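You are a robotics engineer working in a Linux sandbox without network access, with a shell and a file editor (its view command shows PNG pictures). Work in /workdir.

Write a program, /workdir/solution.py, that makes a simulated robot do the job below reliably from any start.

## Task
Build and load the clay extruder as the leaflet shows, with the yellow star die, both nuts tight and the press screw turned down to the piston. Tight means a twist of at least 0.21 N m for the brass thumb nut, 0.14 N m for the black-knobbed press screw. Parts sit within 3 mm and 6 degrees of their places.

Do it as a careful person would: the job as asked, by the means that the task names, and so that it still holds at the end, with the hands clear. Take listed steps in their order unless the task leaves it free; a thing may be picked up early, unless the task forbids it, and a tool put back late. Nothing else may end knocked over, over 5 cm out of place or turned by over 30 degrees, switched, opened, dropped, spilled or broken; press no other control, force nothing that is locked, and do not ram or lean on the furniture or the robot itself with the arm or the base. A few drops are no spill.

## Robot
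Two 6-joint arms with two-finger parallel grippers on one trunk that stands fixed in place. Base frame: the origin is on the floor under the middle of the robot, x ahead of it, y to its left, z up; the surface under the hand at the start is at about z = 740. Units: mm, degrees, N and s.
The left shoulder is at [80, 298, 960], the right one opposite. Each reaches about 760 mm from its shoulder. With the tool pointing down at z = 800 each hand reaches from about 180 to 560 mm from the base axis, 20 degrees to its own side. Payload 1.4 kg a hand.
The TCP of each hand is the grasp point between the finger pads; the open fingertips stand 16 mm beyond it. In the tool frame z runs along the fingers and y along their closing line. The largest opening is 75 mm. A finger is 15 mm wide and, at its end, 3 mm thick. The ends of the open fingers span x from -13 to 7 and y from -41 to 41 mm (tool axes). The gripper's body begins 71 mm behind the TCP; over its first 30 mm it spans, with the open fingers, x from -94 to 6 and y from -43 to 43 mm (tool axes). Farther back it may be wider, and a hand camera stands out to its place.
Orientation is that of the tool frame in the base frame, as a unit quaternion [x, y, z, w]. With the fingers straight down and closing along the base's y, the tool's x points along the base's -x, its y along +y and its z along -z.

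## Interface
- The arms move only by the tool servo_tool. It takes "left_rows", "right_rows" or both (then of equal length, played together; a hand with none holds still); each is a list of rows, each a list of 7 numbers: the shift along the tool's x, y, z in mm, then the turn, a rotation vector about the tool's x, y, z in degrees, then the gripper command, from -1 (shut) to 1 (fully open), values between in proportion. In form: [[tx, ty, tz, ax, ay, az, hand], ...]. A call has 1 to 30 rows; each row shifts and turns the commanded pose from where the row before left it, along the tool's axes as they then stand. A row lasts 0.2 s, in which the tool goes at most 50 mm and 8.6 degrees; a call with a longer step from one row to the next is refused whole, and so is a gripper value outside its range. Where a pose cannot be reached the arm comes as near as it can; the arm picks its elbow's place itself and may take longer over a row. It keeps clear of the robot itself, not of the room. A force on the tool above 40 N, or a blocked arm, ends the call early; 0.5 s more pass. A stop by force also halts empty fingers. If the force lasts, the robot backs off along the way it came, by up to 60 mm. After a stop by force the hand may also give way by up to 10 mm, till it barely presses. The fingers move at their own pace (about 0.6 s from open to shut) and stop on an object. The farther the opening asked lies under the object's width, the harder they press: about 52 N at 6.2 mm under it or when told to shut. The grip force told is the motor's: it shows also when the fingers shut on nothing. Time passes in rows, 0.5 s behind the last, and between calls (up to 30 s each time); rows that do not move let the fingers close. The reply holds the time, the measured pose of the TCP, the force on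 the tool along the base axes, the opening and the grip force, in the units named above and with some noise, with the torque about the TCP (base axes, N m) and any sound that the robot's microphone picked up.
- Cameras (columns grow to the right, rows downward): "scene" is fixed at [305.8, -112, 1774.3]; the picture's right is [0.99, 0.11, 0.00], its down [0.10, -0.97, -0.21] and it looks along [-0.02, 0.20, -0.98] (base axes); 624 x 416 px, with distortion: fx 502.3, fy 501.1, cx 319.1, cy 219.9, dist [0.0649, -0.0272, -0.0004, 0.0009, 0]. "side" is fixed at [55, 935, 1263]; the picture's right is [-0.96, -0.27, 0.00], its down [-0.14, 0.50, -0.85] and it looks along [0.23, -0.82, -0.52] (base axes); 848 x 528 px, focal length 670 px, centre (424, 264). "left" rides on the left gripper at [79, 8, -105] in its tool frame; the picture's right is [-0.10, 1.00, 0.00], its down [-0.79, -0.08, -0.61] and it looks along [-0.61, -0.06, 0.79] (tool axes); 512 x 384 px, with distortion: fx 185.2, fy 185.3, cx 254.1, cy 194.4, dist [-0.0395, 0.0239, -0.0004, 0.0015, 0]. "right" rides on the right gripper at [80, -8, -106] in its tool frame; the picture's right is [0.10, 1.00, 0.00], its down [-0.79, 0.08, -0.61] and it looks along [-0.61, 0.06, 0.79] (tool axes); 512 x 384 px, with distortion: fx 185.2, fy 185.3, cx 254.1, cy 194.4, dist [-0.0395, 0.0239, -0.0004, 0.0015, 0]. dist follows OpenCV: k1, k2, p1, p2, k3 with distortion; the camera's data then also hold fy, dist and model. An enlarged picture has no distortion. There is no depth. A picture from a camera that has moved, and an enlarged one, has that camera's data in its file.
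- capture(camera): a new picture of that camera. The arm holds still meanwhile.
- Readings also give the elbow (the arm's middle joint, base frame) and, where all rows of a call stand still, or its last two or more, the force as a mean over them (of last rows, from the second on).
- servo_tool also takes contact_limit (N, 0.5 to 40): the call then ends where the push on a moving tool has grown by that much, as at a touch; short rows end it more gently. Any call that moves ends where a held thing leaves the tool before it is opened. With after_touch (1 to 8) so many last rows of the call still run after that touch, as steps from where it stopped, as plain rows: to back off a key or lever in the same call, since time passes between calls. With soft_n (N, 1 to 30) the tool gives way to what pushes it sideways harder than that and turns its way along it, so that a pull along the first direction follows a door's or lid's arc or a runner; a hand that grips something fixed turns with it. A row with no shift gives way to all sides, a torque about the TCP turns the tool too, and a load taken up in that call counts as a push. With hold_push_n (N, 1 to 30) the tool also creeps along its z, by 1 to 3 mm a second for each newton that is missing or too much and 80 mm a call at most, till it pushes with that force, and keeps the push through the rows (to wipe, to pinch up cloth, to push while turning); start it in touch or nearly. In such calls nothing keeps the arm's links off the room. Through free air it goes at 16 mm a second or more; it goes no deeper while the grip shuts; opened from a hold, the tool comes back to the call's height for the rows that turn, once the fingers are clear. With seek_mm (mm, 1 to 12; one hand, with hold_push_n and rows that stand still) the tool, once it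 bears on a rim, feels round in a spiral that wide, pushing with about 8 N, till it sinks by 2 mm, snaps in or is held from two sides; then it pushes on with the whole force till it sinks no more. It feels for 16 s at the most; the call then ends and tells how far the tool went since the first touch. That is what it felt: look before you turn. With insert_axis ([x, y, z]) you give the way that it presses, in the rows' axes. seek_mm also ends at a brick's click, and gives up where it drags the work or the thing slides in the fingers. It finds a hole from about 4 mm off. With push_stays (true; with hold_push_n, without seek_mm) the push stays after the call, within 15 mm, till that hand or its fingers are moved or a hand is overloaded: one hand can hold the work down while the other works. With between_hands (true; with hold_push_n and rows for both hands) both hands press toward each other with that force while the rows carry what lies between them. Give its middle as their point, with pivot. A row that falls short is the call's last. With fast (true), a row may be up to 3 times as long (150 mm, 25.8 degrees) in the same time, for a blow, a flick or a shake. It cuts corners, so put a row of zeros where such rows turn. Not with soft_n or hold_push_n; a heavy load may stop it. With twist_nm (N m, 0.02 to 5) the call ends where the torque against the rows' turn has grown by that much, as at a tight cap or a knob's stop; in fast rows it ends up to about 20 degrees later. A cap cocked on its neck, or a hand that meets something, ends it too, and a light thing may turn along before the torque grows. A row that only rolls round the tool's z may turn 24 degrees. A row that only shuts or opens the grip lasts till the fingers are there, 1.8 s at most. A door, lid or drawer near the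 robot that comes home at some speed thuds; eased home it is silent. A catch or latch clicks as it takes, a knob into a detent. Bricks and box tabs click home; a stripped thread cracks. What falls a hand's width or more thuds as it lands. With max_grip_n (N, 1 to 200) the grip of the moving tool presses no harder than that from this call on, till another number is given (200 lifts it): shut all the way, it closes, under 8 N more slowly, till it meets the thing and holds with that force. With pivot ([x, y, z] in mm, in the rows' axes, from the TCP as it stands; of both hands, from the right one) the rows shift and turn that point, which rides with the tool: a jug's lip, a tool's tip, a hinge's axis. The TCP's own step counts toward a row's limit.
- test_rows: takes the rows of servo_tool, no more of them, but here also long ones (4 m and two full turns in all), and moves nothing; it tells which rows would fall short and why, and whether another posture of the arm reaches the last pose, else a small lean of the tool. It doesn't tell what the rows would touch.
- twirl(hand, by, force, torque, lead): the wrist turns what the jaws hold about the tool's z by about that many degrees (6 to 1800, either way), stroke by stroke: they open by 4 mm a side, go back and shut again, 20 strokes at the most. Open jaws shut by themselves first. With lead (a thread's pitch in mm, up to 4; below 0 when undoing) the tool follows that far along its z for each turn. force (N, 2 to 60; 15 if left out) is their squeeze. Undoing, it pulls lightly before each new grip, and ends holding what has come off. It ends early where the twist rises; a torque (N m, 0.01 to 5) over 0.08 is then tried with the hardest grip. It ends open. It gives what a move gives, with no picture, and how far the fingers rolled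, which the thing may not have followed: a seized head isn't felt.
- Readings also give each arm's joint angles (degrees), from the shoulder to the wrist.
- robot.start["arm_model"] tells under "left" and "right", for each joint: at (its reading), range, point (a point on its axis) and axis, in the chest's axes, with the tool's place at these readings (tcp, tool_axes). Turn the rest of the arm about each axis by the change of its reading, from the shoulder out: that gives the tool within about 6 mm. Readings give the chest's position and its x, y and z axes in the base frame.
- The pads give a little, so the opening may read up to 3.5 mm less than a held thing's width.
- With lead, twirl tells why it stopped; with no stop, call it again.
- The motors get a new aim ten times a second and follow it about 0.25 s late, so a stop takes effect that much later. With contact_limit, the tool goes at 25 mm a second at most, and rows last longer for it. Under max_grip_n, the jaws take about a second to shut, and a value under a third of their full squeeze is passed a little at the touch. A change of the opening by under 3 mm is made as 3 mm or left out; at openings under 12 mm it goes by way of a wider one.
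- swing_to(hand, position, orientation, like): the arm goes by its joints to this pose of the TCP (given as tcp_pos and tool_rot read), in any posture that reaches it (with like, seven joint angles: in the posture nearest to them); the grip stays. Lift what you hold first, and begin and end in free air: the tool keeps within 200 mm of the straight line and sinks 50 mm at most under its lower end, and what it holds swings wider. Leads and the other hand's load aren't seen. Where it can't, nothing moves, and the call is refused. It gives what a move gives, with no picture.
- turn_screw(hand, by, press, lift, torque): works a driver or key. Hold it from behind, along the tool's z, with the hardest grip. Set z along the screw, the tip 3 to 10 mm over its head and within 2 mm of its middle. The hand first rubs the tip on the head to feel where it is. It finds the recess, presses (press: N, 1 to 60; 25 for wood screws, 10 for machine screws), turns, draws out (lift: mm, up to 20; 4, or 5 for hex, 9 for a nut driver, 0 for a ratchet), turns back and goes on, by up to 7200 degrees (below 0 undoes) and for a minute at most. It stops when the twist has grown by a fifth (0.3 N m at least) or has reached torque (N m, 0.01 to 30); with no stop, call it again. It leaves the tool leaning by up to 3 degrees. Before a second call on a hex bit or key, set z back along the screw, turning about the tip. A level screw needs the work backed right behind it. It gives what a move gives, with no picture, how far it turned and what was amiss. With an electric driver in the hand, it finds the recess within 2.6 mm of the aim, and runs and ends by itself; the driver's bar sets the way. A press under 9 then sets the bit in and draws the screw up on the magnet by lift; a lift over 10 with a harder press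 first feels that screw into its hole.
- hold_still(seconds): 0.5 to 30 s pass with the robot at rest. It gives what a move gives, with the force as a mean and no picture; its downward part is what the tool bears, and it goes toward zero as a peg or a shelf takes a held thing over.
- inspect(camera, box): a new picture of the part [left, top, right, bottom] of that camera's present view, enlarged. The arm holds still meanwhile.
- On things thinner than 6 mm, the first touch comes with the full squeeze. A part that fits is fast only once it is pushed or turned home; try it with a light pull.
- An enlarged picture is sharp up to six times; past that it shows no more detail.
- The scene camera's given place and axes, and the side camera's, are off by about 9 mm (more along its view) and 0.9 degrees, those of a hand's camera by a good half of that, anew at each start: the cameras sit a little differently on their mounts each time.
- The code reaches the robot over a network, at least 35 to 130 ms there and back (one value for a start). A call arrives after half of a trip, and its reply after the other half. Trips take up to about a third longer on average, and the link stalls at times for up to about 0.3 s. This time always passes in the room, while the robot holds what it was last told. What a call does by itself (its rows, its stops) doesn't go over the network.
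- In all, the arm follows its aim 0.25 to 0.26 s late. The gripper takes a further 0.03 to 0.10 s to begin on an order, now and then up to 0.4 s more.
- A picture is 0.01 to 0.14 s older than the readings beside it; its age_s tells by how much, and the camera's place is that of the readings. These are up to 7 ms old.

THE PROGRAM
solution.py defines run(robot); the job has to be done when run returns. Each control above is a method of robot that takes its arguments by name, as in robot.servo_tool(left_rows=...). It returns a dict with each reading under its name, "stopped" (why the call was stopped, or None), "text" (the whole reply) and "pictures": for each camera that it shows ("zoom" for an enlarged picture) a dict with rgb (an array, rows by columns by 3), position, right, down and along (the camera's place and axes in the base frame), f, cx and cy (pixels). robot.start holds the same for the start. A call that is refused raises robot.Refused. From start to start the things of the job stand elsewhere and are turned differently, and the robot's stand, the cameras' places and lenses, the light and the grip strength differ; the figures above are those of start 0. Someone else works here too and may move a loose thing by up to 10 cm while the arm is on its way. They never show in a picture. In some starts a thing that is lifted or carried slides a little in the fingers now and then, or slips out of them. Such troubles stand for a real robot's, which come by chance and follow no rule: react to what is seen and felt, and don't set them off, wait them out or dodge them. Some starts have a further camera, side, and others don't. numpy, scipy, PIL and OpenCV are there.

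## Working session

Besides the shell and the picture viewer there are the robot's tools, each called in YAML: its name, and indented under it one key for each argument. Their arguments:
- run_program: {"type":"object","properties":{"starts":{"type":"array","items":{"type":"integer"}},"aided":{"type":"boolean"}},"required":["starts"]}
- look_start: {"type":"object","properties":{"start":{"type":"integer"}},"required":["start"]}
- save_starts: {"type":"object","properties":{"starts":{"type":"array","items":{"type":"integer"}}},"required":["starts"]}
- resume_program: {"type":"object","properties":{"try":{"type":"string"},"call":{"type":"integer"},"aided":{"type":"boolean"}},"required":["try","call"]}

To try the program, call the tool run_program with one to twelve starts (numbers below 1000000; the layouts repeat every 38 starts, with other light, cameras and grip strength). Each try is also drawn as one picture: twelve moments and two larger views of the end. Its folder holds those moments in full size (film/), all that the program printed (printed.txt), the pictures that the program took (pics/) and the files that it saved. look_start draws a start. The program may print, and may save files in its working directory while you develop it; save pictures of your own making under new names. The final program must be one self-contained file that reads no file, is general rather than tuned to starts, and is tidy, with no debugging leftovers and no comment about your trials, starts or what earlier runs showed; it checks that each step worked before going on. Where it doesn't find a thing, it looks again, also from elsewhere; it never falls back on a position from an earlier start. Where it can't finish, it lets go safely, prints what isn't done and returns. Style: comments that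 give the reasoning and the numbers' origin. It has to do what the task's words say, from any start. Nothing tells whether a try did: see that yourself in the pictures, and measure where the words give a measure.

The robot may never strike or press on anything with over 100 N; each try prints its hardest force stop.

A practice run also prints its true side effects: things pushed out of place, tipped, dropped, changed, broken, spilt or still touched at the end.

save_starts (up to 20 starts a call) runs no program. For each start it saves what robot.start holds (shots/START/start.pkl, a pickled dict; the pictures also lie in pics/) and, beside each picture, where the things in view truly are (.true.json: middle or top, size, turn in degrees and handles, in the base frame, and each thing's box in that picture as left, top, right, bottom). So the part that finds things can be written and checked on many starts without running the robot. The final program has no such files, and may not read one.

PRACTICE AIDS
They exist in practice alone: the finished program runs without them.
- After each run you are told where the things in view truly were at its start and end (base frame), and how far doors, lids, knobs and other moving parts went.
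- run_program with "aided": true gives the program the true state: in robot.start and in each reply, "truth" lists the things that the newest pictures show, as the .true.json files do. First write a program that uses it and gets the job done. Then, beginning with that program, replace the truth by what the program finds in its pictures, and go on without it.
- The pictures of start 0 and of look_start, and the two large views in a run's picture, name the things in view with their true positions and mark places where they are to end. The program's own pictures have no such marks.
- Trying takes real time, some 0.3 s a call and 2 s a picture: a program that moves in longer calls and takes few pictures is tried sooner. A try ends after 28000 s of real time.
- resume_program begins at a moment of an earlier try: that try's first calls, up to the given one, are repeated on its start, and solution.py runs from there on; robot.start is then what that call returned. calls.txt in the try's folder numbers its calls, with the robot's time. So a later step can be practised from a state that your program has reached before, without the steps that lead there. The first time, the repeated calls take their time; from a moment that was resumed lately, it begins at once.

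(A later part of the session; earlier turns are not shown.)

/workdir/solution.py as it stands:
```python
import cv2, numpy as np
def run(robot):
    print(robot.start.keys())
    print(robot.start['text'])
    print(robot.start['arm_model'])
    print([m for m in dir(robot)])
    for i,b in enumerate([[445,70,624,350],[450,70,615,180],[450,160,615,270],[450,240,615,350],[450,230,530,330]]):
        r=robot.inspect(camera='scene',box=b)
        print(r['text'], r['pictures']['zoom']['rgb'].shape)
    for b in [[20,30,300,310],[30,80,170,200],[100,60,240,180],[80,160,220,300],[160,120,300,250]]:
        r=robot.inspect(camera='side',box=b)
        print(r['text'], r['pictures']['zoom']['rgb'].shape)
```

View /tmp/m0.png

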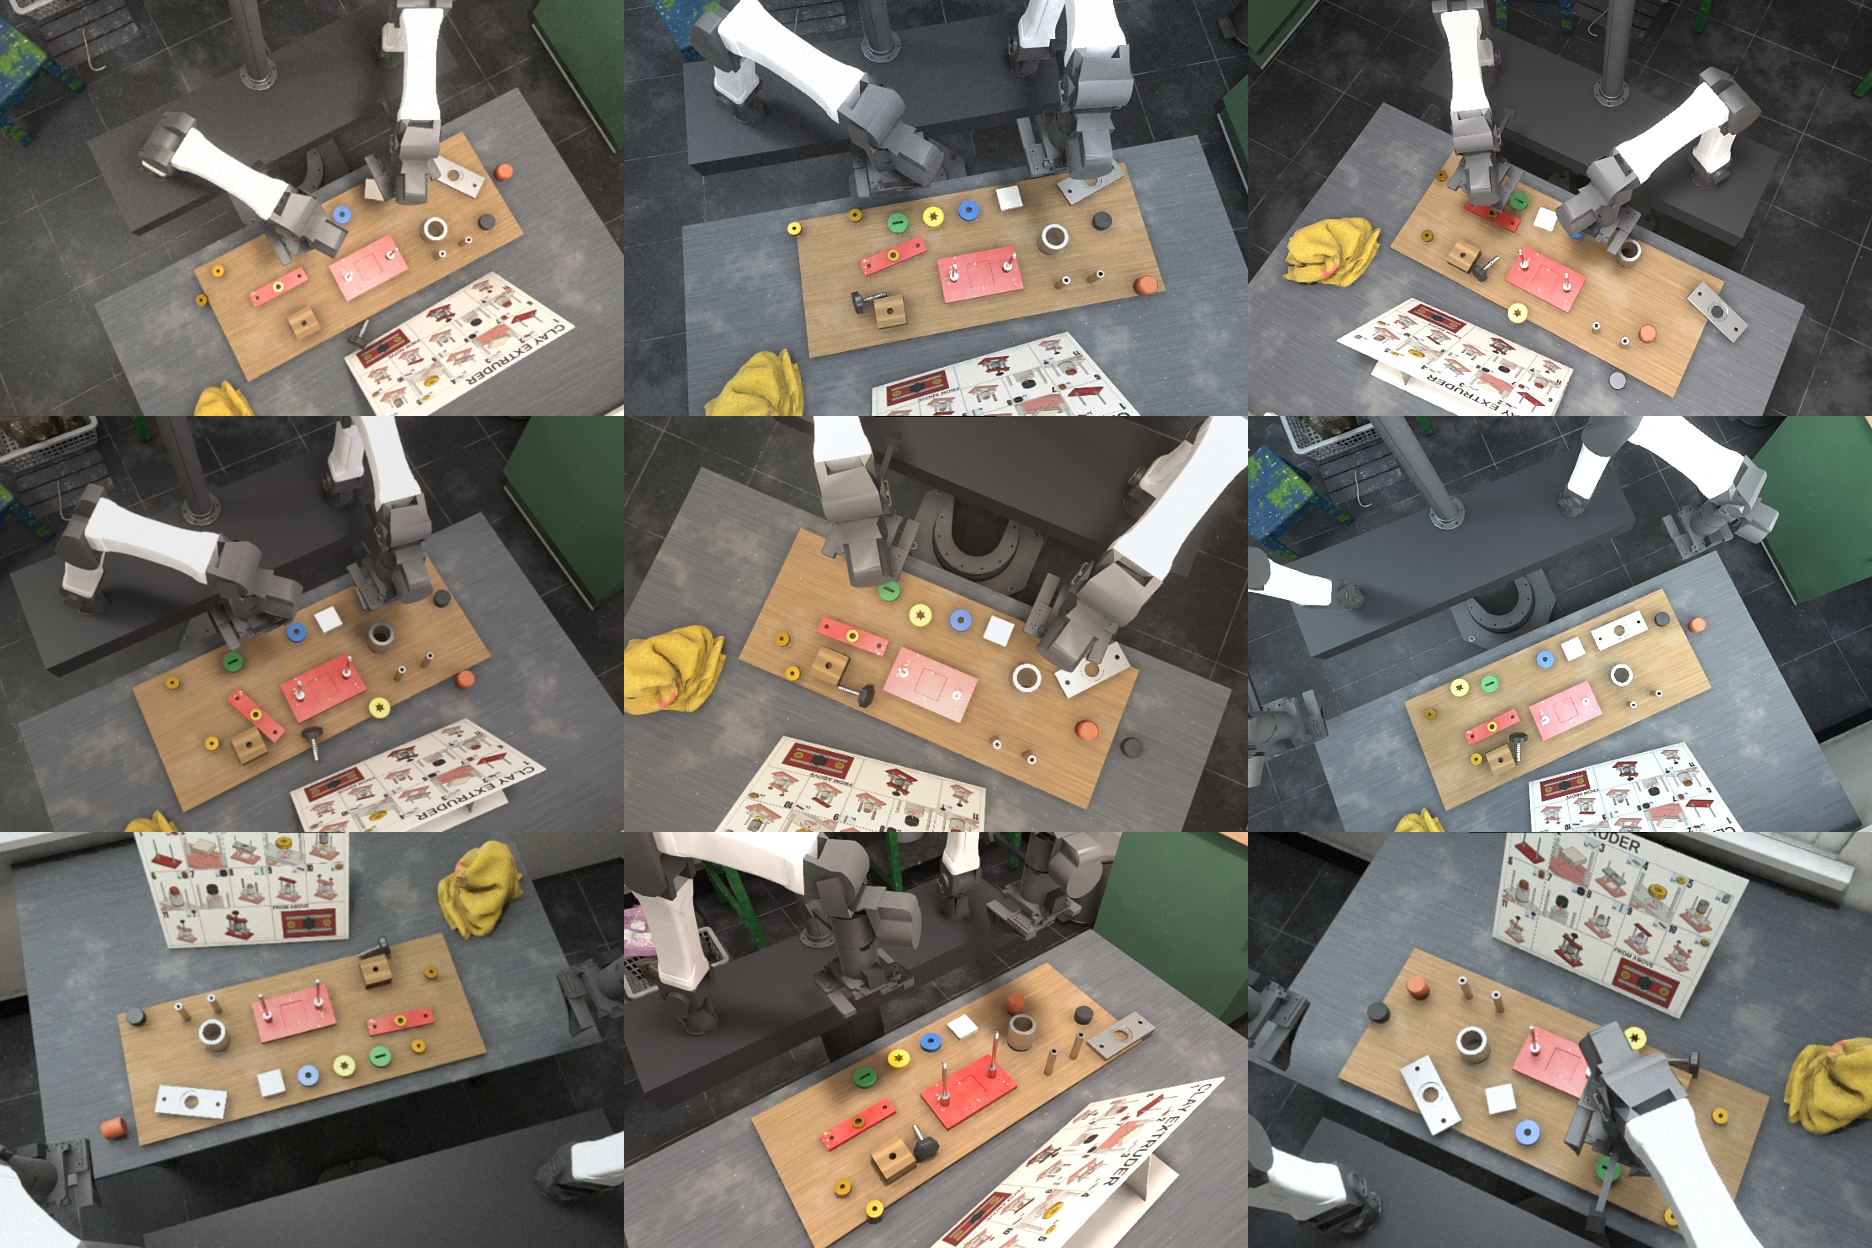

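View /tmp/m1.png

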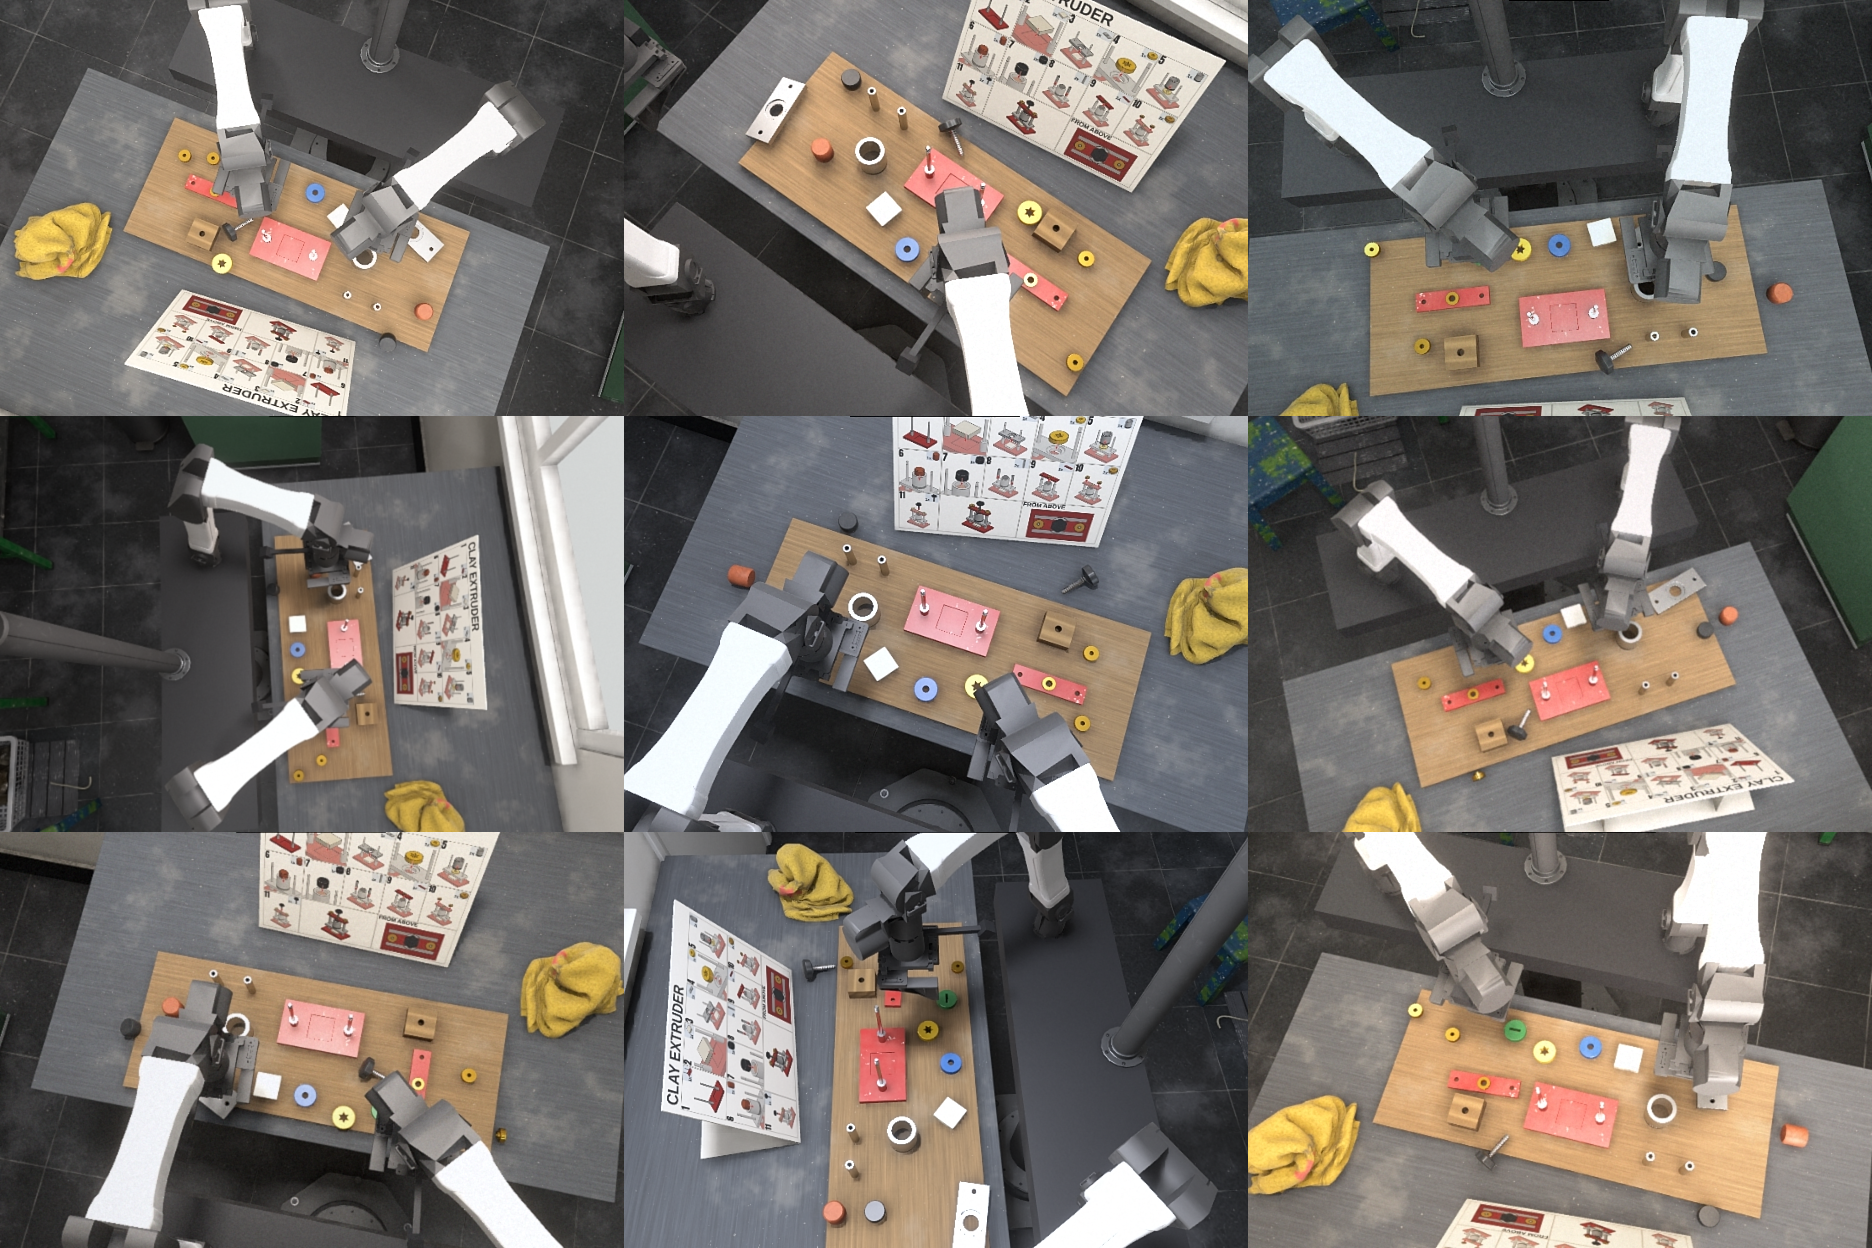

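```bash
cd /workdir; python3 - <<'E'
import pickle,numpy as np
np.set_printoptions(precision=2,suppress=True,linewidth=200)
for s in range(20):
    d=pickle.load(open(f'shots/{s}/start.pkl','rb'))
    p=d['pictures']
    print(s,list(p), 'sc',p['scene']['position'],np.array(p['scene']['along']),p['scene']['f'],'side',p['side']['position'] if 'side' in p else None, 'hf',p['left']['f'],p['left']['rgb'].shape[:2],'L',d['left_tcp_pos'],'R',d['right_tcp_pos'],d['chest position'])
print({k:v for k,v in p['left'].items() if k!='rgb'})
E
```

```text
0 ['scene', 'right', 'left', 'side'] sc [ 305.8 -112.  1774.3] [-0.02  0.2  -0.98] 502.3 side [  55.  935. 1263.] hf 185.2 (384, 512) L [284.0, 278.1, 1019.1] R [266.8, -26.8, 975.6] [-0.0, 0.0, 960.1]
1 ['scene', 'right', 'left', 'side'] sc [ 546.4 -157.5 2175.6] [-0.17  0.09 -0.98] 581.2 side [  59.1 1244.8 1153.1] hf 185.2 (384, 512) L [303.9, 143.7, 975.2] R [319.3, -98.0, 975.5] [0.1, -0.0, 960.0]
2 ['scene', 'right', 'left', 'side'] sc [ 661.2   18.9 1809.7] [-0.3   0.06 -0.95] 496.7 side [  72.4  946.5 1197.1] hf 185.2 (384, 512) L [301.2, 257.2, 1020.7] R [271.5, -13.7, 976.1] [0.1, 0.1, 960.0]
3 ['scene', 'right', 'left', 'side'] sc [ 718.1  296.2 2101. ] [-0.29 -0.15 -0.94] 581.2 side [   24.1 -1034.2  1313.2] hf 185.2 (384, 512) L [292.9, 158.9, 974.8] R [319.4, -96.9, 975.6] [0.1, 0.1, 960.1]
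4 ['scene', 'right', 'left', 'side'] sc [ 708.9 -106.5 2028. ] [-0.31  0.16 -0.94] 581.2 side [ 304.8  887.3 1168. ] hf 185.2 (384, 512) L [315.8, 237.4, 974.9] R [273.6, -23.7, 996.8] [-0.1, -0.0, 959.8]
5 ['scene', 'right', 'left', 'side'] sc [ 550.4   96.4 1804.6] [-0.12 -0.05 -0.99] 522.0 side [  146.3 -1060.7  1152.2] hf 185.2 (384, 512) L [318.2, 237.4, 974.8] R [322.6, -95.8, 974.9] [-0.0, 0.1, 960.1]
6 ['scene', 'right', 'left', 'side'] sc [ 491.3   74.4 1864.3] [-0.13  0.06 -0.99] 416.4 side [-514.  -738.8 1304. ] hf 185.2 (384, 512) L [233.0, 501.6, 965.5] R [287.4, -425.3, 973.0] [-0.0, -0.1, 959.9]
7 ['scene', 'right', 'left', 'side'] sc [ 141.2   93.1 1821.4] [ 0.27 -0.07 -0.96] 505.9 side [ 255.1  946.1 1124.4] hf 185.2 (384, 512) L [221.9, 503.1, 973.7] R [294.4, -416.2, 973.2] [0.1, 0.1, 960.0]
8 ['scene', 'right', 'left', 'side'] sc [ 828.4 -249.7 1557.8] [-0.5   0.34 -0.8 ] 473.5 side [  47.  -678.9 1149.1] hf 185.2 (384, 512) L [311.8, 243.4, 1008.4] R [268.8, -57.1, 975.3] [-0.2, -0.0, 960.1]
9 ['scene', 'right', 'left', 'side'] sc [ 171.2   -3.4 1754.5] [ 0.27  0.12 -0.96] 543.6 side [ 686.5  861.2 1274.4] hf 185.2 (384, 512) L [201.4, 521.7, 974.0] R [272.2, -13.1, 975.9] [0.1, 0.1, 960.2]
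10 ['scene', 'right', 'left', 'side'] sc [ 544.9   70.3 2100.4] [-0.15 -0.06 -0.99] 581.2 side [  56.9 -786.8 1129.1] hf 185.2 (384, 512) L [312.0, 126.3, 975.4] R [313.8, -129.2, 979.6] [0.1, -0.1, 960.0]
11 ['scene', 'right', 'left', 'side'] sc [ 198.8 -111.  1834.3] [ 0.21  0.15 -0.96] 577.1 side [  -9.9 -729.7 1172.9] hf 185.2 (384, 512) L [229.3, 497.6, 1032.8] R [268.6, -60.3, 975.2] [-0.0, 0.0, 960.0]
12 ['scene', 'right', 'left', 'side'] sc [ 533.1   84.6 1802. ] [-0.25  0.02 -0.97] 515.3 side [  -9.4  902.1 1170. ] hf 185.2 (384, 512) L [321.2, 230.2, 974.7] R [268.4, -56.9, 975.3] [0.0, -0.1, 959.8]
13 ['scene', 'right', 'left', 'side'] sc [ 338.3 -108.4 1817.5] [ 0.01  0.16 -0.99] 351.2 side [  11.4  866.9 1069.1] hf 185.2 (384, 512) L [341.0, 199.1, 974.9] R [312.0, -122.2, 996.6] [0.1, 0.0, 959.9]
14 ['scene', 'right', 'left', 'side'] sc [ 284.8   59.3 1784.7] [ 0.18  0.06 -0.98] 539.5 side [ -81.8  829.8 1153.3] hf 185.2 (384, 512) L [328.5, 276.7, 975.3] R [272.3, -39.6, 975.2] [-0.0, 0.0, 959.9]
15 ['scene', 'right', 'left', 'side'] sc [ 719.7  -95.  2084.6] [-0.31  0.11 -0.94] 581.2 side [  49.1 1204.8 1359.1] hf 185.2 (384, 512) L [303.9, 138.7, 975.4] R [312.5, -124.2, 975.5] [0.1, -0.2, 960.1]
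16 ['scene', 'right', 'left', 'side'] sc [ 281.8  106.7 1842.9] [ 0.18  0.03 -0.98] 529.5 side [ 117.1 1018.4 1158.8] hf 185.2 (384, 512) L [337.1, 302.9, 975.1] R [272.9, -10.5, 976.4] [-0.1, 0.0, 960.0]
17 ['scene', 'right', 'left', 'side'] sc [ 341.8  452.  1808.4] [-0.02 -0.44 -0.9 ] 534.2 side [ 328.5 -822.1 1266.8] hf 185.2 (384, 512) L [257.6, 468.2, 973.0] R [318.0, -97.5, 975.6] [-0.1, -0.1, 960.0]
18 ['scene', 'right', 'left', 'side'] sc [ 658.2  252.7 1821.9] [-0.31 -0.08 -0.95] 548.5 side [ 172.7 -726.4 1083.4] hf 185.2 (384, 512) L [307.0, 355.7, 974.6] R [273.1, -1.3, 975.9] [-0.0, 0.0, 959.9]
19 ['scene', 'right', 'left', 'side'] sc [ 385.5 -126.9 1788.2] [-0.    0.23 -0.97] 439.6 side [  28.1 -667.8 1183.4] hf 185.2 (384, 512) L [339.8, 360.7, 974.8] R [270.4, -28.7, 976.0] [0.0, 0.0, 960.1]
{'position': array([ 259.9,  367.6, 1081. ]), 'right': array([0.11, 0.99, 0.02]), 'down': array([ 0.78, -0.1 ,  0.62]), 'along': array([ 0.61, -0.05, -0.79]), 'f': 185.2, 'cx': 254.1, 'cy': 194.4, 'fy': 185.3, 'dist': array([-0.04,  0.02, -0.  ,  0.  ,  0.  ]), 'model': 'radial', 'age_s': 0.018}
```

```bash
cd /workdir; cat > /tmp/k.py <<'E'
import pickle,numpy as np
from scipy.spatial.transform import Rotation as Rot
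np.set_printoptions(precision=2,suppress=True,linewidth=200)
def chain(m,q):
    R=np.eye(3);t=np.zeros(3);P=[];A=[]
    for i in range(7):
        a=np.array(m['axis'][i]);p=np.array(m['point'][i])
        P.append(R@p+t);A.append(R@a)
        if not a.any(): continue
        r=Rot.from_rotvec(a/np.linalg.norm(a)*np.radians(q[i]-m['at'][i])).as_matrix()
        t=t+R@(p-r@p);R=R@r
    return np.array(P),np.array(A),R@m['tcp']+t,R@np.array(m['tool_axes']).T
for s in (0,1,6,7):
  d=pickle.load(open(f'shots/{s}/start.pkl','rb'))
  for h in('left','right'):
    m=d['arm_model'][h]
    P,A,t,R=chain(m,[0,0,0,90,90,90,0])
    if s==0: print(P,A,R,sep='\n')
    print(s,h,t,P[4],P[5],P[6],'| reading vs model',np.array(d[h+'_tcp_pos'])-np.array(m['tcp'])-d['chest position'])
    c=d['pictures'][h];Rt=Rot.from_quat(d[h+'_tool_rot']).as_matrix()
    print('   cam',Rt.T@(c['position']-d[h+'_tcp_pos']),(Rt.T@c['along']*100),Rt.T@c['right']*100)
E
python3 /tmp/k.py; cat runs/002_start0/calls.txt | head -5; cat runs/002_start0/pics/002_zoom.json
```

```text
[[ 60.   300.   -40.9 ]
 [ 79.98 299.98   0.  ]
 [ 79.98 299.98   0.  ]
 [ 79.96 299.95 264.02]
 [324.97 299.95 324.02]
 [364.47 299.94 250.05]
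 [324.96 300.   214.71]]
[[ 0.  0. -1.]
 [ 0.  1.  0.]
 [ 0.  0.  0.]
 [ 0.  1.  0.]
 [ 0.  1.  0.]
 [ 1. -0.  0.]
 [-0.  0.  1.]]
[[-1.  0.  0.]
 [ 0.  1. -0.]
 [-0. -0. -1.]]
0 left [281.01 299.93  83.75] [324.97 299.95 324.02] [364.47 299.94 250.05] [324.96 300.   214.71] | reading vs model [0.  0.3 0. ]
   cam [  79.46    7.58 -105.1 ] [-60.99  -5.68  79.04] [-9.63 99.54 -0.28]
[[  60.   -300.    -40.9 ]
 [  79.96 -299.95    0.  ]
 [  79.96 -299.95    0.  ]
 [  80.02 -299.98  264.03]
 [ 324.95 -299.97  324.07]
 [ 364.52 -300.01  250.06]
 [ 325.   -300.07  214.74]]
[[ 0.  0.  1.]
 [ 0.  1.  0.]
 [ 0.  0.  0.]
 [ 0.  1.  0.]
 [ 0.  1.  0.]
 [-1.  0. -0.]
 [ 0.  0. -1.]]
[[-1.  0.  0.]
 [-0.  1.  0.]
 [-0.  0. -1.]]
0 right [ 280.97 -300.     83.77] [ 324.95 -299.97  324.07] [ 364.52 -300.01  250.06] [ 325.   -300.07  214.74] | reading vs model [ 0.1  0.  -0.2]
   cam [  79.22   -8.37 -106.74] [-60.82   6.13  79.14] [ 9.78 99.53 -0.19]
1 left [280.98 300.06  83.73] [325.02 299.96 324.03] [364.48 299.98 249.96] [324.98 300.02 214.71] | reading vs model [-0.   0.1 -0.1]
   cam [  79.82    7.09 -106.84] [-60.84  -6.09  79.13] [-9.63 99.54  0.26]
1 right [ 281.05 -300.02   83.67] [ 324.96 -299.94  323.96] [ 364.52 -299.93  249.92] [ 325.05 -299.99  214.64] | reading vs model [-0.1  0.   0.1]
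   cam [  79.42   -7.55 -106.18] [-61.08   5.89  78.97] [ 9.72 99.53  0.1 ]
6 left [280.95 300.02  83.71] [324.95 299.97 324.  ] [364.49 299.98 249.99] [325.   299.97 214.69] | reading vs model [-0.1  0.   0. ]
   cam [  79.51    7.55 -106.6 ] [-61.01  -6.22  78.99] [-9.75 99.53  0.3 ]
6 right [ 281.03 -300.04   83.7 ] [ 324.96 -300.03  324.02] [ 364.47 -300.    249.99] [ 324.93 -300.    214.72] | reading vs model [-0.2  0.1 -0.1]
   cam [  79.3    -7.6  -106.71] [-60.91   5.93  79.1 ] [ 9.8  99.52  0.08]
7 left [280.97 299.97  83.67] [324.97 299.98 323.99] [364.51 300.   249.98] [325.   299.95 214.68] | reading vs model [-0.2 -0.1 -0.1]
   cam [  79.87    7.96 -106.65] [-61.01  -5.88  79.02] [-9.7  99.52 -0.09]
7 right [ 281.04 -300.01   83.67] [ 324.98 -299.98  323.98] [ 364.51 -299.99  250.08] [ 325.03 -300.04  214.68] | reading vs model [-0.1 -0.2  0. ]
   cam [  79.04   -7.99 -106.54] [-60.97   6.16  79.03] [ 9.98 99.51 -0.07]
1 0.1 s inspect
2 0.1 s inspect
3 0.2 s inspect
4 0.3 s inspect
5 0.3 s inspect
{"position": [305.8, -112.0, 1774.3], "right": [0.9944, 0.1059, 0.0], "down": [0.1037, -0.9732, -0.2051], "along": [-0.0217, 0.2039, -0.9787], "f": 1897.1, "cx": -480.3, "cy": 561.6, "age_s": 0.078}
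```

```bash
mkdir -p /workdir/dev; cd /workdir; cat > dev/base0.py <<'E'
import numpy as np, cv2, pickle, os, time
from scipy.spatial.transform import Rotation as Rot
np.set_printoptions(precision=2,suppress=True,linewidth=200)
DOWN=np.diag([-1.,1,-1])
def rv(v): return Rot.from_rotvec(np.radians(v)).as_matrix()
def tool(yaw=0,tilt=0):
    # tilt>0: fingers lean away from the camera side
    return rv([0,0,yaw])@DOWN@rv([0,-tilt,0])
def pose(r,h): return np.array(r[h+'_tcp_pos'],float),Rot.from_quat(r[h+'_tool_rot']).as_matrix()
def rows(p0,R0,p1,R1,g,step=30,ang=6):
    w=Rot.from_matrix(R0.T@R1).as_rotvec(degrees=True)
    n=int(max(1,np.ceil(np.linalg.norm(p1-p0)/step),np.ceil(np.linalg.norm(w)/ang)))
    out=[];R=R0
    for i in range(n):
        out.append([*map(float,R.T@(p1-p0)/n),*map(float,w/n),g]);R=R@rv(w/n)
    return out
E
cat dev/base0.py > solution.py; cat >> solution.py <<'E'
def run(robot):
    print(os.getcwd(), os.path.exists('/workdir/dev/base0.py'))
    r=robot.start
    h='left'
    def show(tag,r,tgt=None):
        p,R=pose(r,h)
        print(tag,r['time_s'],p,Rot.from_matrix(R@DOWN.T).as_rotvec(degrees=True),'F',r[h+'_ft_force'],r[h+'_ft_torque'],r[h+'_joint angles'],r['stopped'],list(r.get('pictures',{})))
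    show('start',r)
    t=time.time()
    r=robot.servo_tool(left_rows=[[0,0,0,0,0,0,1]]);show('zero',r);print(r['text'],time.time()-t)
    for k in range(3):
        r=robot.servo_tool(left_rows=[[0,0,0,0,0,0,1]]);show('zero',r)
    for d in ([-20,0,0],[-20,0,0],[-20,0,0],[20,0,0],[20,0,0],[20,0,0],[0,0,20],[0,0,20],[0,0,-20],[0,0,-20],[0,20,0],[0,20,0],[0,-20,0],[0,-20,0]):
        r=robot.servo_tool(left_rows=[[*d,0,0,0,1]]);show(str(d),r)
    for ax in range(3):
      for sg in (1,-1):
        for k in range(6):
            d=[0,0,0];d[ax]=sg*1.0
            r=robot.servo_tool(left_rows=[[*d,0,0,0,1]]);show(str(d),r)
    r=robot.hold_still(seconds=2);show('hold',r)
    print(time.time()-t)
    r=robot.test_rows(left_rows=[[-500,0,0,0,0,0,1]]);print(r)
E
```

```text
(no output)
```

run_program:
  starts: [0]

```text
start 0: the program ran to its end; ended at 44 s after 56 calls; force stops 0; side effects: none; picture: runs/003_start0/film.png
truly, at the start (base frame, mm): white catch tile middle [243.0, 205.0, 758.0], turned -90.0 degrees; silver die holder middle [262.0, 478.0, 758.0], turned 166.0 degrees; yellow star die middle [477.0, 147.0, 758.0], turned -162.0 degrees; aluminium barrel middle [343.0, 285.0, 782.0], turned -90.0 degrees; terracotta clay slug middle [258.0, 340.0, 772.0], turned -169.0 degrees; black piston middle [421.0, 391.0, 764.0], turned -174.0 degrees; steel spacer tube middle [438.0, 280.0, 789.0], turned -90.0 degrees; steel spacer tube middle [438.0, 350.0, 789.0], turned -90.0 degrees; red yoke middle [354.0, -65.0, 759.0], turned 97.0 degrees; brass thumb nut middle [291.0, -203.0, 759.0], turned 71.0 degrees; brass thumb nut middle [465.0, -135.0, 759.0], turned -75.0 degrees; black-knobbed press screw middle [529.0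, -16.0, 755.0], turned -2.0 degrees; green strip die middle [238.0, -35.0, 758.0], turned -90.0 degrees; blue coil die middle [238.0, 125.0, 758.0], turned -90.0 degrees; extruder parts board middle [338.0, 120.0, 761.0], turned -90.0 degrees; red extruder stand middle [383.0, 120.0, 827.0], turned -90.0 degrees
truly, at the end (base frame, mm): white catch tile middle [243.0, 205.0, 758.0], turned -90.0 degrees; silver die holder middle [262.0, 478.0, 758.0], turned 166.0 degrees; yellow star die middle [477.0, 147.0, 758.0], turned -162.0 degrees; aluminium barrel middle [343.0, 285.0, 782.0], turned -90.0 degrees; terracotta clay slug middle [258.0, 340.0, 772.0], turned -169.0 degrees; black piston middle [421.0, 391.0, 764.0], turned -174.0 degrees; steel spacer tube middle [438.0, 280.0, 789.0], turned -90.0 degrees; steel spacer tube middle [438.0, 350.0, 789.0], turned -90.0 degrees; red yoke middle [354.0, -65.0, 759.0], turned 97.0 degrees; brass thumb nut middle [291.0, -203.0, 759.0], turned 71.0 degrees; brass thumb nut middle [465.0, -135.0, 759.0], turned -75.0 degrees; black-knobbed press screw middle [529.0, -16.0, 755.0], turned -2.0 degrees; green strip die middle [238.0, -35.0, 758.0], turned -90.0 degrees; blue coil die middle [238.0, 125.0, 758.0], turned -90.0 degrees; extruder parts board middle [338.0, 120.0, 761.0], turned -90.0 degrees; red extruder stand middle [383.0, 120.0, 827.0], turned -90.0 degrees
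83.2, 90.6, 4.6] None []
[0, -1.0, 0] 32.2 [ 284.1  279.2 1018.1] [ 0.46 -1.15 -0.23] F [-2.5, 0.9, -0.5] [0.03, -0.04, -0.01] [4.8, -1.2, 0.0, 96.9, 83.2, 90.6, 4.6] None []
[0, 0, 1.0] 33.0 [ 284.2  278.3 1018.1] [ 0.46 -1.26 -0.34] F [-0.1, 0.7, -0.1] [0.01, 0.0, -0.02] [5.0, -1.2, 0.0, 96.9, 83.1, 90.6, 4.8] None []
[0, 0, 1.0] 33.7 [ 284.4  278.4 1018. ] [ 0.46 -1.26 -0.34] F [-0.7, 0.4, 0.4] [0.0, 0.02, -0.02] [5.0, -1.2, 0.0, 96.9, 83.1, 90.6, 4.7] None []
[0, 0, 1.0] 34.5 [ 284.3  278.3 1018. ] [ 0.46 -1.26 -0.34] F [-0.1, 0.2, 0.5] [-0.02, 0.0, 0.0] [5.0, -1.2, 0.0, 96.9, 83.1, 90.6, 4.8] None []
[0, 0, 1.0] 35.2 [ 284.2  278.3 1017.8] [ 0.46 -1.26 -0.34] F [1.4, 1.0, 0.9] [-0.01, 0.0, -0.03] [5.0, -1.2, 0.0, 97.0, 83.1, 90.6, 4.8] None []
[0, 0, 1.0] 36.0 [ 284.1  278.7 1017.2] [ 0.46 -1.15 -0.34] F [0.5, 0.7, 1.1] [0.02, 0.02, 0.01] [5.0, -1.2, 0.0, 97.1, 83.0, 90.6, 4.8] None []
[0, 0, 1.0] 36.8 [ 283.2  277.7 1016.3] [ 0.46 -0.92 -0.23] F [0.7, 0.6, 1.8] [-0.02, 0.04, -0.03] [5.2, -1.2, 0.0, 97.3, 83.0, 90.6, 4.9] None []
[0, 0, -1.0] 37.5 [ 283.1  277.9 1015.9] [ 0.46 -0.92 -0.23] F [-0.5, -0.3, 0.5] [-0.02, -0.01, -0.02] [5.1, -1.2, 0.0, 97.4, 82.9, 90.6, 4.9] None []
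[0, 0, -1.0] 38.3 [ 283.   277.9 1016. ] [ 0.46 -0.8  -0.23] F [0.9, 0.5, 0.8] [-0.03, 0.0, 0.01] [5.1, -1.2, 0.0, 97.4, 83.0, 90.6, 4.9] None []
[0, 0, -1.0] 39.1 [ 282.7  277.9 1016.1] [ 0.46 -0.8  -0.23] F [-0.6, -0.2, -0.9] [0.03, -0.01, -0.07] [5.1, -1.2, 0.0, 97.4, 83.1, 90.6, 4.9] None []
[0, 0, -1.0] 39.8 [ 282.9  277.9 1016. ] [ 0.46 -0.8  -0.23] F [-0.2, 0.8, -1.0] [0.01, 0.0, -0.01] [5.1, -1.2, 0.0, 97.4, 83.0, 90.6, 4.9] None []
[0, 0, -1.0] 40.6 [ 282.6  278.  1016.6] [ 0.46 -0.8  -0.23] F [-1.7, 0.8, -2.1] [0.02, -0.06, -0.02] [5.1, -1.2, 0.0, 97.3, 83.2, 90.6, 4.9] None []
[0, 0, -1.0] 41.4 [ 282.8  277.9 1016.6] [ 0.46 -0.8  -0.23] F [-1.1, 0.0, -1.6] [-0.02, -0.05, -0.01] [5.1, -1.2, 0.0, 97.3, 83.1, 90.6, 4.9] None []
hold 43.9 [ 282.9  277.9 1016.7] [ 0.46 -0.8  -0.23] F [-1.3, 0.7, -0.8] [-0.01, -0.03, -0.05] [5.2, -1.2, 0.0, 97.3, 83.1, 90.6, 4.9] None []
28.946877241134644
{'stopped': None, 'text': 'left hand would fall short: row 1 (row 1: joint 4 at its end (1 is at the shoulder); short by 399.0 mm and 0.0 degrees; no clear posture reaches the last pose from here)', 'left hand would fall short': 'row 1 (row 1: joint 4 at its end (1 is at the shoulder); short by 399.0 mm and 0.0 degrees; no clear posture reaches the last pose from here)', 'pictures': {}}
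```

```bash
cd /workdir; d=$(ls -d runs/* | tail -1); cat $d/printed.txt; ls $d/pics | head
```

```text
/workdir/runs/003_start0 True
start 0.0 [ 284.   278.1 1019.1] [ 0.46 -0.69 -0.11] F [0.0, -0.2, 0.2] [0.02, 0.02, -0.02] [5.1, -0.8, 0.0, 96.4, 83.7, 90.6, 5.0] None ['scene', 'right', 'left', 'side']
zero 0.8 [ 284.2  278.2 1019.1] [ 0.46 -0.69  0.  ] F [-0.5, -0.5, 0.1] [-0.02, -0.01, 0.01] [5.1, -0.8, 0.0, 96.4, 83.7, 90.6, 5.0] None []
time_s: 0.8
left_tcp_pos: [284.2, 278.2, 1019.1]
left_tool_rot: [0.0, 1.0, 0.004, 0.006]
left_ft_force: [-0.5, -0.5, 0.1]
left_mean force: [-0.23, -0.02, -0.28]
left_ft_torque: [-0.02, -0.01, 0.01]
left_grip_width: 75.0
left_grasp_force: 0.1
left_joint angles: [5.1, -0.8, 0.0, 96.4, 83.7, 90.6, 5.0]
left_elbow: [76.0, 299.1, 1224.0]
right_tcp_pos: [266.8, -27.0, 975.6]
right_tool_rot: [-0.004, 1.0, -0.006, -0.01]
right_ft_force: [-0.9, -0.1, -0.5]
right_mean force: [-0.06, -0.05, 0.16]
right_ft_torque: [0.0, -0.01, -0.01]
right_grip_width: 75.0
right_grasp_force: 0.1
right_joint angles: [47.3, 23.3, 0.0, 77.6, 80.4, 89.6, 46.8]
right_elbow: [143.8, -207.9, 1201.9]
left joints allow a turn about the tool's z of: [130.0, -120.0]
chest position: [-0.0, 0.0, 960.1]
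chest axes: [[1.0, 0.0, 0.0], [0.0, 1.0, 0.0], [0.0, 0.0, 1.0]] 0.4804673194885254
zero 1.5 [ 284.2  278.2 1019.1] [ 0.46 -0.69  0.  ] F [-0.6, 0.5, 0.0] [0.04, 0.03, -0.03] [5.1, -0.8, 0.0, 96.4, 83.7, 90.6, 5.0] None []
zero 2.3 [ 284.2  278.2 1019.1] [ 0.46 -0.69  0.  ] F [0.1, -0.2, 0.2] [-0.03, -0.03, -0.04] [5.1, -0.8, 0.0, 96.4, 83.7, 90.6, 5.0] None []
zero 3.1 [ 284.2  278.2 1019.1] [ 0.46 -0.69  0.  ] F [0.5, -0.4, 0.4] [-0.01, 0.03, -0.02] [5.1, -0.8, 0.0, 96.4, 83.7, 90.6, 5.0] None []
[-20, 0, 0] 3.8 [ 300.5  277.5 1018.4] [ 0.57 -0.69  0.11] F [-4.0, -0.3, -2.2] [0.01, -0.05, 0.03] [4.9, 2.9, 0.0, 92.7, 83.8, 90.6, 4.9] None []
[-20, 0, 0] 4.6 [ 323.2  276.9 1018.7] [ 0.46 -1.26  0.11] F [-2.1, 0.0, -2.7] [-0.03, -0.05, 0.05] [4.6, 7.3, 0.0, 87.7, 83.7, 90.6, 4.7] None []
[-20, 0, 0] 5.3 [ 343.5  276.7 1018.1] [ 0.46 -1.38  0.23] F [-3.7, -0.5, -2.4] [-0.01, -0.07, 0.04] [4.4, 11.8, 0.0, 82.6, 84.3, 90.6, 4.5] None []
[20, 0, 0] 6.1 [ 327.8  277.  1016.2] [ 0.57 -0.46  0.  ] F [3.2, -0.6, 1.0] [0.01, 0.0, 0.01] [4.5, 9.0, 0.0, 86.5, 84.1, 90.6, 4.6] None []
[20, 0, 0] 6.9 [ 304.5  278.1 1018.3] [ 0.57 -0.11 -0.11] F [2.8, -0.3, 1.6] [-0.02, -0.01, -0.01] [4.7, 4.2, 0.0, 91.5, 84.2, 90.6, 4.6] None []
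[20, 0, 0] 7.6 [ 286.4  277.8 1019.4] [ 0.57 -0.11 -0.23] F [2.8, -0.9, 1.7] [0.0, 0.0, 0.01] [5.1, 0.3, 0.0, 95.3, 84.3, 90.6, 4.9] None []
[0, 0, 20] 8.4 [284.6 277.9 999.1] [ 0.57  0.23 -0.23] F [1.4, 0.8, 0.7] [0.0, 0.05, 0.02] [5.1, -0.3, 0.0, 100.6, 79.9, 90.6, 4.9] None []
[0, 0, 20] 9.2 [284.7 279.  979.7] [0.57 0.   0.  ] F [2.1, 0.4, 1.0] [0.01, 0.04, -0.01] [4.8, -0.6, 0.0, 105.2, 75.4, 90.6, 4.8] None []
[0, 0, -20] 9.9 [283.5 278.2 992.3] [ 0.57  0.11 -0.11] F [-1.1, 0.3, -1.6] [0.01, -0.07, -0.05] [5.0, -0.6, 0.0, 102.4, 78.3, 90.6, 4.9] None []
[0, 0, -20] 10.7 [ 282.5  279.  1014.5] [ 0.57 -0.11  0.  ] F [-0.8, 0.5, -2.1] [-0.01, -0.07, 0.02] [4.9, -0.6, 0.0, 97.3, 83.3, 90.6, 4.8] None []
[0, 20, 0] 11.4 [ 284.   297.6 1014.5] [ 0.69 -0.23  0.11] F [0.0, -0.7, -1.4] [0.02, -0.02, 0.03] [0.9, -0.6, 0.0, 97.3, 83.1, 90.7, 1.0] None []
[0, 20, 0] 12.2 [ 283.4  316.6 1014.7] [ 0.69 -0.11  0.11] F [0.6, -1.4, -0.7] [0.02, -0.01, -0.01] [-3.2, -0.7, 0.0, 97.4, 83.2, 90.7, -3.0] None []
[0, -20, 0] 13.0 [ 284.   300.3 1014.8] [ 0.69 -0.23 -0.23] F [-0.4, 0.5, -0.6] [0.03, -0.01, -0.04] [0.4, -0.7, 0.0, 97.3, 83.2, 90.7, 0.3] None []
[0, -20, 0] 13.8 [ 283.5  279.3 1015. ] [ 0.57 -0.34 -0.23] F [-0.5, 0.7, -0.7] [0.03, -0.01, -0.07] [4.9, -0.6, 0.0, 97.2, 83.2, 90.6, 4.6] None []
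[1.0, 0, 0] 14.6 [ 283.4  279.2 1015.1] [ 0.57 -0.34 -0.23] F [-0.3, 0.7, -0.3] [0.03, 0.02, -0.02] [4.9, -0.7, 0.0, 97.2, 83.2, 90.6, 4.6] None []
[1.0, 0, 0] 15.3 [ 283.4  279.2 1015.1] [ 0.57 -0.34 -0.23] F [0.7, -0.3, -0.7] [0.01, -0.04, 0.02] [4.9, -0.7, 0.0, 97.2, 83.2, 90.6, 4.6] None []
[1.0, 0, 0] 16.1 [ 283.3  279.2 1015.3] [ 0.57 -0.34 -0.23] F [1.2, -0.4, -0.2] [0.0, -0.02, -0.04] [4.9, -0.7, 0.0, 97.2, 83.2, 90.6, 4.6] None []
[1.0, 0, 0] 16.8 [ 283.   279.4 1016.5] [ 0.57 -0.69 -0.23] F [0.8, 0.0, 0.2] [-0.03, 0.0, -0.04] [4.8, -1.0, 0.0, 97.2, 83.2, 90.6, 4.6] None []
[1.0, 0, 0] 17.6 [ 282.9  278.6 1017.3] [ 0.46 -0.92 -0.23] F [0.9, 0.0, -0.1] [0.01, -0.01, -0.04] [5.0, -1.3, 0.0, 97.2, 83.2, 90.6, 4.8] None []
[1.0, 0, 0] 18.4 [ 282.7  277.9 1017.4] [ 0.46 -0.92 -0.23] F [2.1, -0.1, 1.1] [-0.03, -0.06, -0.02] [5.2, -1.3, 0.0, 97.2, 83.2, 90.6, 4.9] None []
[-1.0, 0, 0] 19.1 [ 282.8  278.  1017.3] [ 0.46 -0.92 -0.23] F [0.3, 0.3, 0.4] [-0.01, -0.02, -0.04] [5.1, -1.3, 0.0, 97.2, 83.2, 90.6, 4.9] None []
[-1.0, 0, 0] 20.1 [ 282.7  278.  1017.3] [ 0.46 -0.92 -0.23] F [1.0, -0.2, 0.2] [-0.03, -0.02, -0.01] [5.1, -1.3, 0.0, 97.2, 83.2, 90.6, 4.9] None []
[-1.0, 0, 0] 20.8 [ 282.8  278.1 1017.3] [ 0.46 -0.92 -0.23] F [0.4, -0.3, -0.2] [-0.02, -0.05, 0.0] [5.1, -1.3, 0.0, 97.2, 83.2, 90.6, 4.9] None []
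[-1.0, 0, 0] 21.6 [ 282.9  278.3 1017.2] [ 0.46 -0.92 -0.23] F [-0.5, 0.0, -0.8] [0.03, -0.02, 0.01] [5.1, -1.2, 0.0, 97.2, 83.2, 90.6, 4.9] None []
[-1.0, 0, 0] 22.3 [ 283.1  278.1 1017.2] [ 0.46 -0.92 -0.23] F [-2.3, 1.3, -1.0] [-0.01, -0.02, 0.02] [5.1, -1.2, 0.0, 97.2, 83.2, 90.6, 4.9] None []
[-1.0, 0, 0] 23.1 [ 283.8  278.  1017.9] [ 0.46 -1.15 -0.23] F [-0.9, 0.3, -1.8] [-0.01, -0.01, 0.0] [5.1, -1.2, 0.0, 96.9, 83.2, 90.6, 4.9] None []
[0, 1.0, 0] 23.9 [ 283.9  278.6 1017.9] [ 0.46 -1.15 -0.11] F [-0.8, 0.4, -0.2] [0.03, -0.03, 0.02] [5.0, -1.2, 0.0, 97.0, 83.2, 90.6, 4.9] None []
[0, 1.0, 0] 24.6 [ 283.7  279.2 1018.3] [ 0.46 -1.15  0.  ] F [-1.1, -0.8, -0.4] [-0.01, -0.04, 0.03] [4.8, -1.2, 0.0, 96.9, 83.2, 90.6, 4.8] None []
[0, 1.0, 0] 25.4 [ 284.2  280.  1018. ] [ 0.46 -1.15  0.11] F [-0.5, 0.0, -0.8] [0.0, -0.01, 0.03] [4.6, -1.2, 0.0, 97.0, 83.1, 90.6, 4.7] None []
[0, 1.0, 0] 26.1 [ 284.2  280.9 1018.2] [ 0.46 -1.15  0.23] F [-1.4, 0.0, -0.7] [0.0, -0.04, 0.03] [4.4, -1.2, 0.0, 96.9, 83.1, 90.6, 4.6] None []
[0, 1.0, 0] 26.9 [ 284.2  281.8 1018.1] [ 0.46 -1.03  0.11] F [-0.5, -0.6, -0.9] [0.0, 0.0, 0.01] [4.3, -1.2, 0.0, 96.9, 83.2, 90.6, 4.4] None []
[0, 1.0, 0] 27.6 [ 284.3  281.8 1018.1] [ 0.46 -1.03  0.23] F [-1.0, -0.2, -0.4] [-0.03, -0.05, 0.0] [4.3, -1.2, 0.0, 96.9, 83.2, 90.6, 4.4] None []
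[0, -1.0, 0] 28.4 [ 284.7  281.7 1018. ] [ 0.46 -1.15  0.23] F [-1.0, -0.7, -1.5] [0.02, -0.02, 0.02] [4.3, -1.2, 0.0, 96.9, 83.1, 90.6, 4.4] None []
[0, -1.0, 0] 29.2 [ 284.4  281.5 1018.1] [ 0.46 -1.15  0.11] F [-0.9, -0.4, -0.2] [0.01, -0.01, 0.01] [4.3, -1.2, 0.0, 96.9, 83.2, 90.6, 4.4] None []
[0, -1.0, 0] 29.9 [ 284.6  280.7 1018.1] [ 0.46 -1.15  0.  ] F [0.5, 0.2, -0.9] [-0.02, -0.01, 0.0] [4.5, -1.2, 0.0, 96.9, 83.2, 90.6, 4.5] None []
[0, -1.0, 0] 30.7 [ 284.6  280.4 1018.1] [ 0.46 -1.15 -0.11] F [-1.0, -0.1, -0.5] [0.0, 0.0, 0.01] [4.6, -1.2, 0.0, 96.9, 83.2, 90.6, 4.5] None []
[0, -1.0, 0] 31.4 [ 284.   279.2 1018.1] [ 0.46 -1.15 -0.23] F [-1.6, -0.3, -0.7] [0.03, -0.05, -0.03] [4.8, -1.2, 0.0, 96.9, 83.2, 90.6, 4.6] None []
[0, -1.0, 0] 32.2 [ 284.1  279.2 1018.1] [ 0.46 -1.15 -0.23] F [-2.5, 0.9, -0.5] [0.03, -0.04, -0.01] [4.8, -1.2, 0.0, 96.9, 83.2, 90.6, 4.6] None []
[0, 0, 1.0] 33.0 [ 284.2  278.3 1018.1] [ 0.46 -1.26 -0.34] F [-0.1, 0.7, -0.1] [0.01, 0.0, -0.02] [5.0, -1.2, 0.0, 96.9, 83.1, 90.6, 4.8] None []
[0, 0, 1.0] 33.7 [ 284.4  278.4 1018. ] [ 0.46 -1.26 -0.34] F [-0.7, 0.4, 0.4] [0.0, 0.02, -0.02] [5.0, -1.2, 0.0, 96.9, 83.1, 90.6, 4.7] None []
[0, 0, 1.0] 34.5 [ 284.3  278.3 1018. ] [ 0.46 -1.26 -0.34] F [-0.1, 0.2, 0.5] [-0.02, 0.0, 0.0] [5.0, -1.2, 0.0, 96.9, 83.1, 90.6, 4.8] None []
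[0, 0, 1.0] 35.2 [ 284.2  278.3 1017.8] [ 0.46 -1.26 -0.34] F [1.4, 1.0, 0.9] [-0.01, 0.0, -0.03] [5.0, -1.2, 0.0, 97.0, 83.1, 90.6, 4.8] None []
[0, 0, 1.0] 36.0 [ 284.1  278.7 1017.2] [ 0.46 -1.15 -0.34] F [0.5, 0.7, 1.1] [0.02, 0.02, 0.01] [5.0, -1.2, 0.0, 97.1, 83.0, 90.6, 4.8] None []
[0, 0, 1.0] 36.8 [ 283.2  277.7 1016.3] [ 0.46 -0.92 -0.23] F [0.7, 0.6, 1.8] [-0.02, 0.04, -0.03] [5.2, -1.2, 0.0, 97.3, 83.0, 90.6, 4.9] None []
[0, 0, -1.0] 37.5 [ 283.1  277.9 1015.9] [ 0.46 -0.92 -0.23] F [-0.5, -0.3, 0.5] [-0.02, -0.01, -0.02] [5.1, -1.2, 0.0, 97.4, 82.9, 90.6, 4.9] None []
[0, 0, -1.0] 38.3 [ 283.   277.9 1016. ] [ 0.46 -0.8  -0.23] F [0.9, 0.5, 0.8] [-0.03, 0.0, 0.01] [5.1, -1.2, 0.0, 97.4, 83.0, 90.6, 4.9] None []
[0, 0, -1.0] 39.1 [ 282.7  277.9 1016.1] [ 0.46 -0.8  -0.23] F [-0.6, -0.2, -0.9] [0.03, -0.01, -0.07] [5.1, -1.2, 0.0, 97.4, 83.1, 90.6, 4.9] None []
[0, 0, -1.0] 39.8 [ 282.9  277.9 1016. ] [ 0.46 -0.8  -0.23] F [-0.2, 0.8, -1.0] [0.01, 0.0, -0.01] [5.1, -1.2, 0.0, 97.4, 83.0, 90.6, 4.9] None []
[0, 0, -1.0] 40.6 [ 282.6  278.  1016.6] [ 0.46 -0.8  -0.23] F [-1.7, 0.8, -2.1] [0.02, -0.06, -0.02] [5.1, -1.2, 0.0, 97.3, 83.2, 90.6, 4.9] None []
[0, 0, -1.0] 41.4 [ 282.8  277.9 1016.6] [ 0.46 -0.8  -0.23] F [-1.1, 0.0, -1.6] [-0.02, -0.05, -0.01] [5.1, -1.2, 0.0, 97.3, 83.1, 90.6, 4.9] None []
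hold 43.9 [ 282.9  277.9 1016.7] [ 0.46 -0.8  -0.23] F [-1.3, 0.7, -0.8] [-0.01, -0.03, -0.05] [5.2, -1.2, 0.0, 97.3, 83.1, 90.6, 4.9] None []
28.946877241134644
{'stopped': None, 'text': 'left hand would fall short: row 1 (row 1: joint 4 at its end (1 is at the shoulder); short by 399.0 mm and 0.0 degrees; no clear posture reaches the last pose from here)', 'left hand would fall short': 'row 1 (row 1: joint 4 at its end (1 is at the shoulder); short by 399.0 mm and 0.0 degrees; no clear posture reaches the last pose from here)', 'pictures': {}}
000_left.json
000_left.png
000_right.json
000_right.png
000_scene.json
000_scene.png
000_side.json
000_side.png
```

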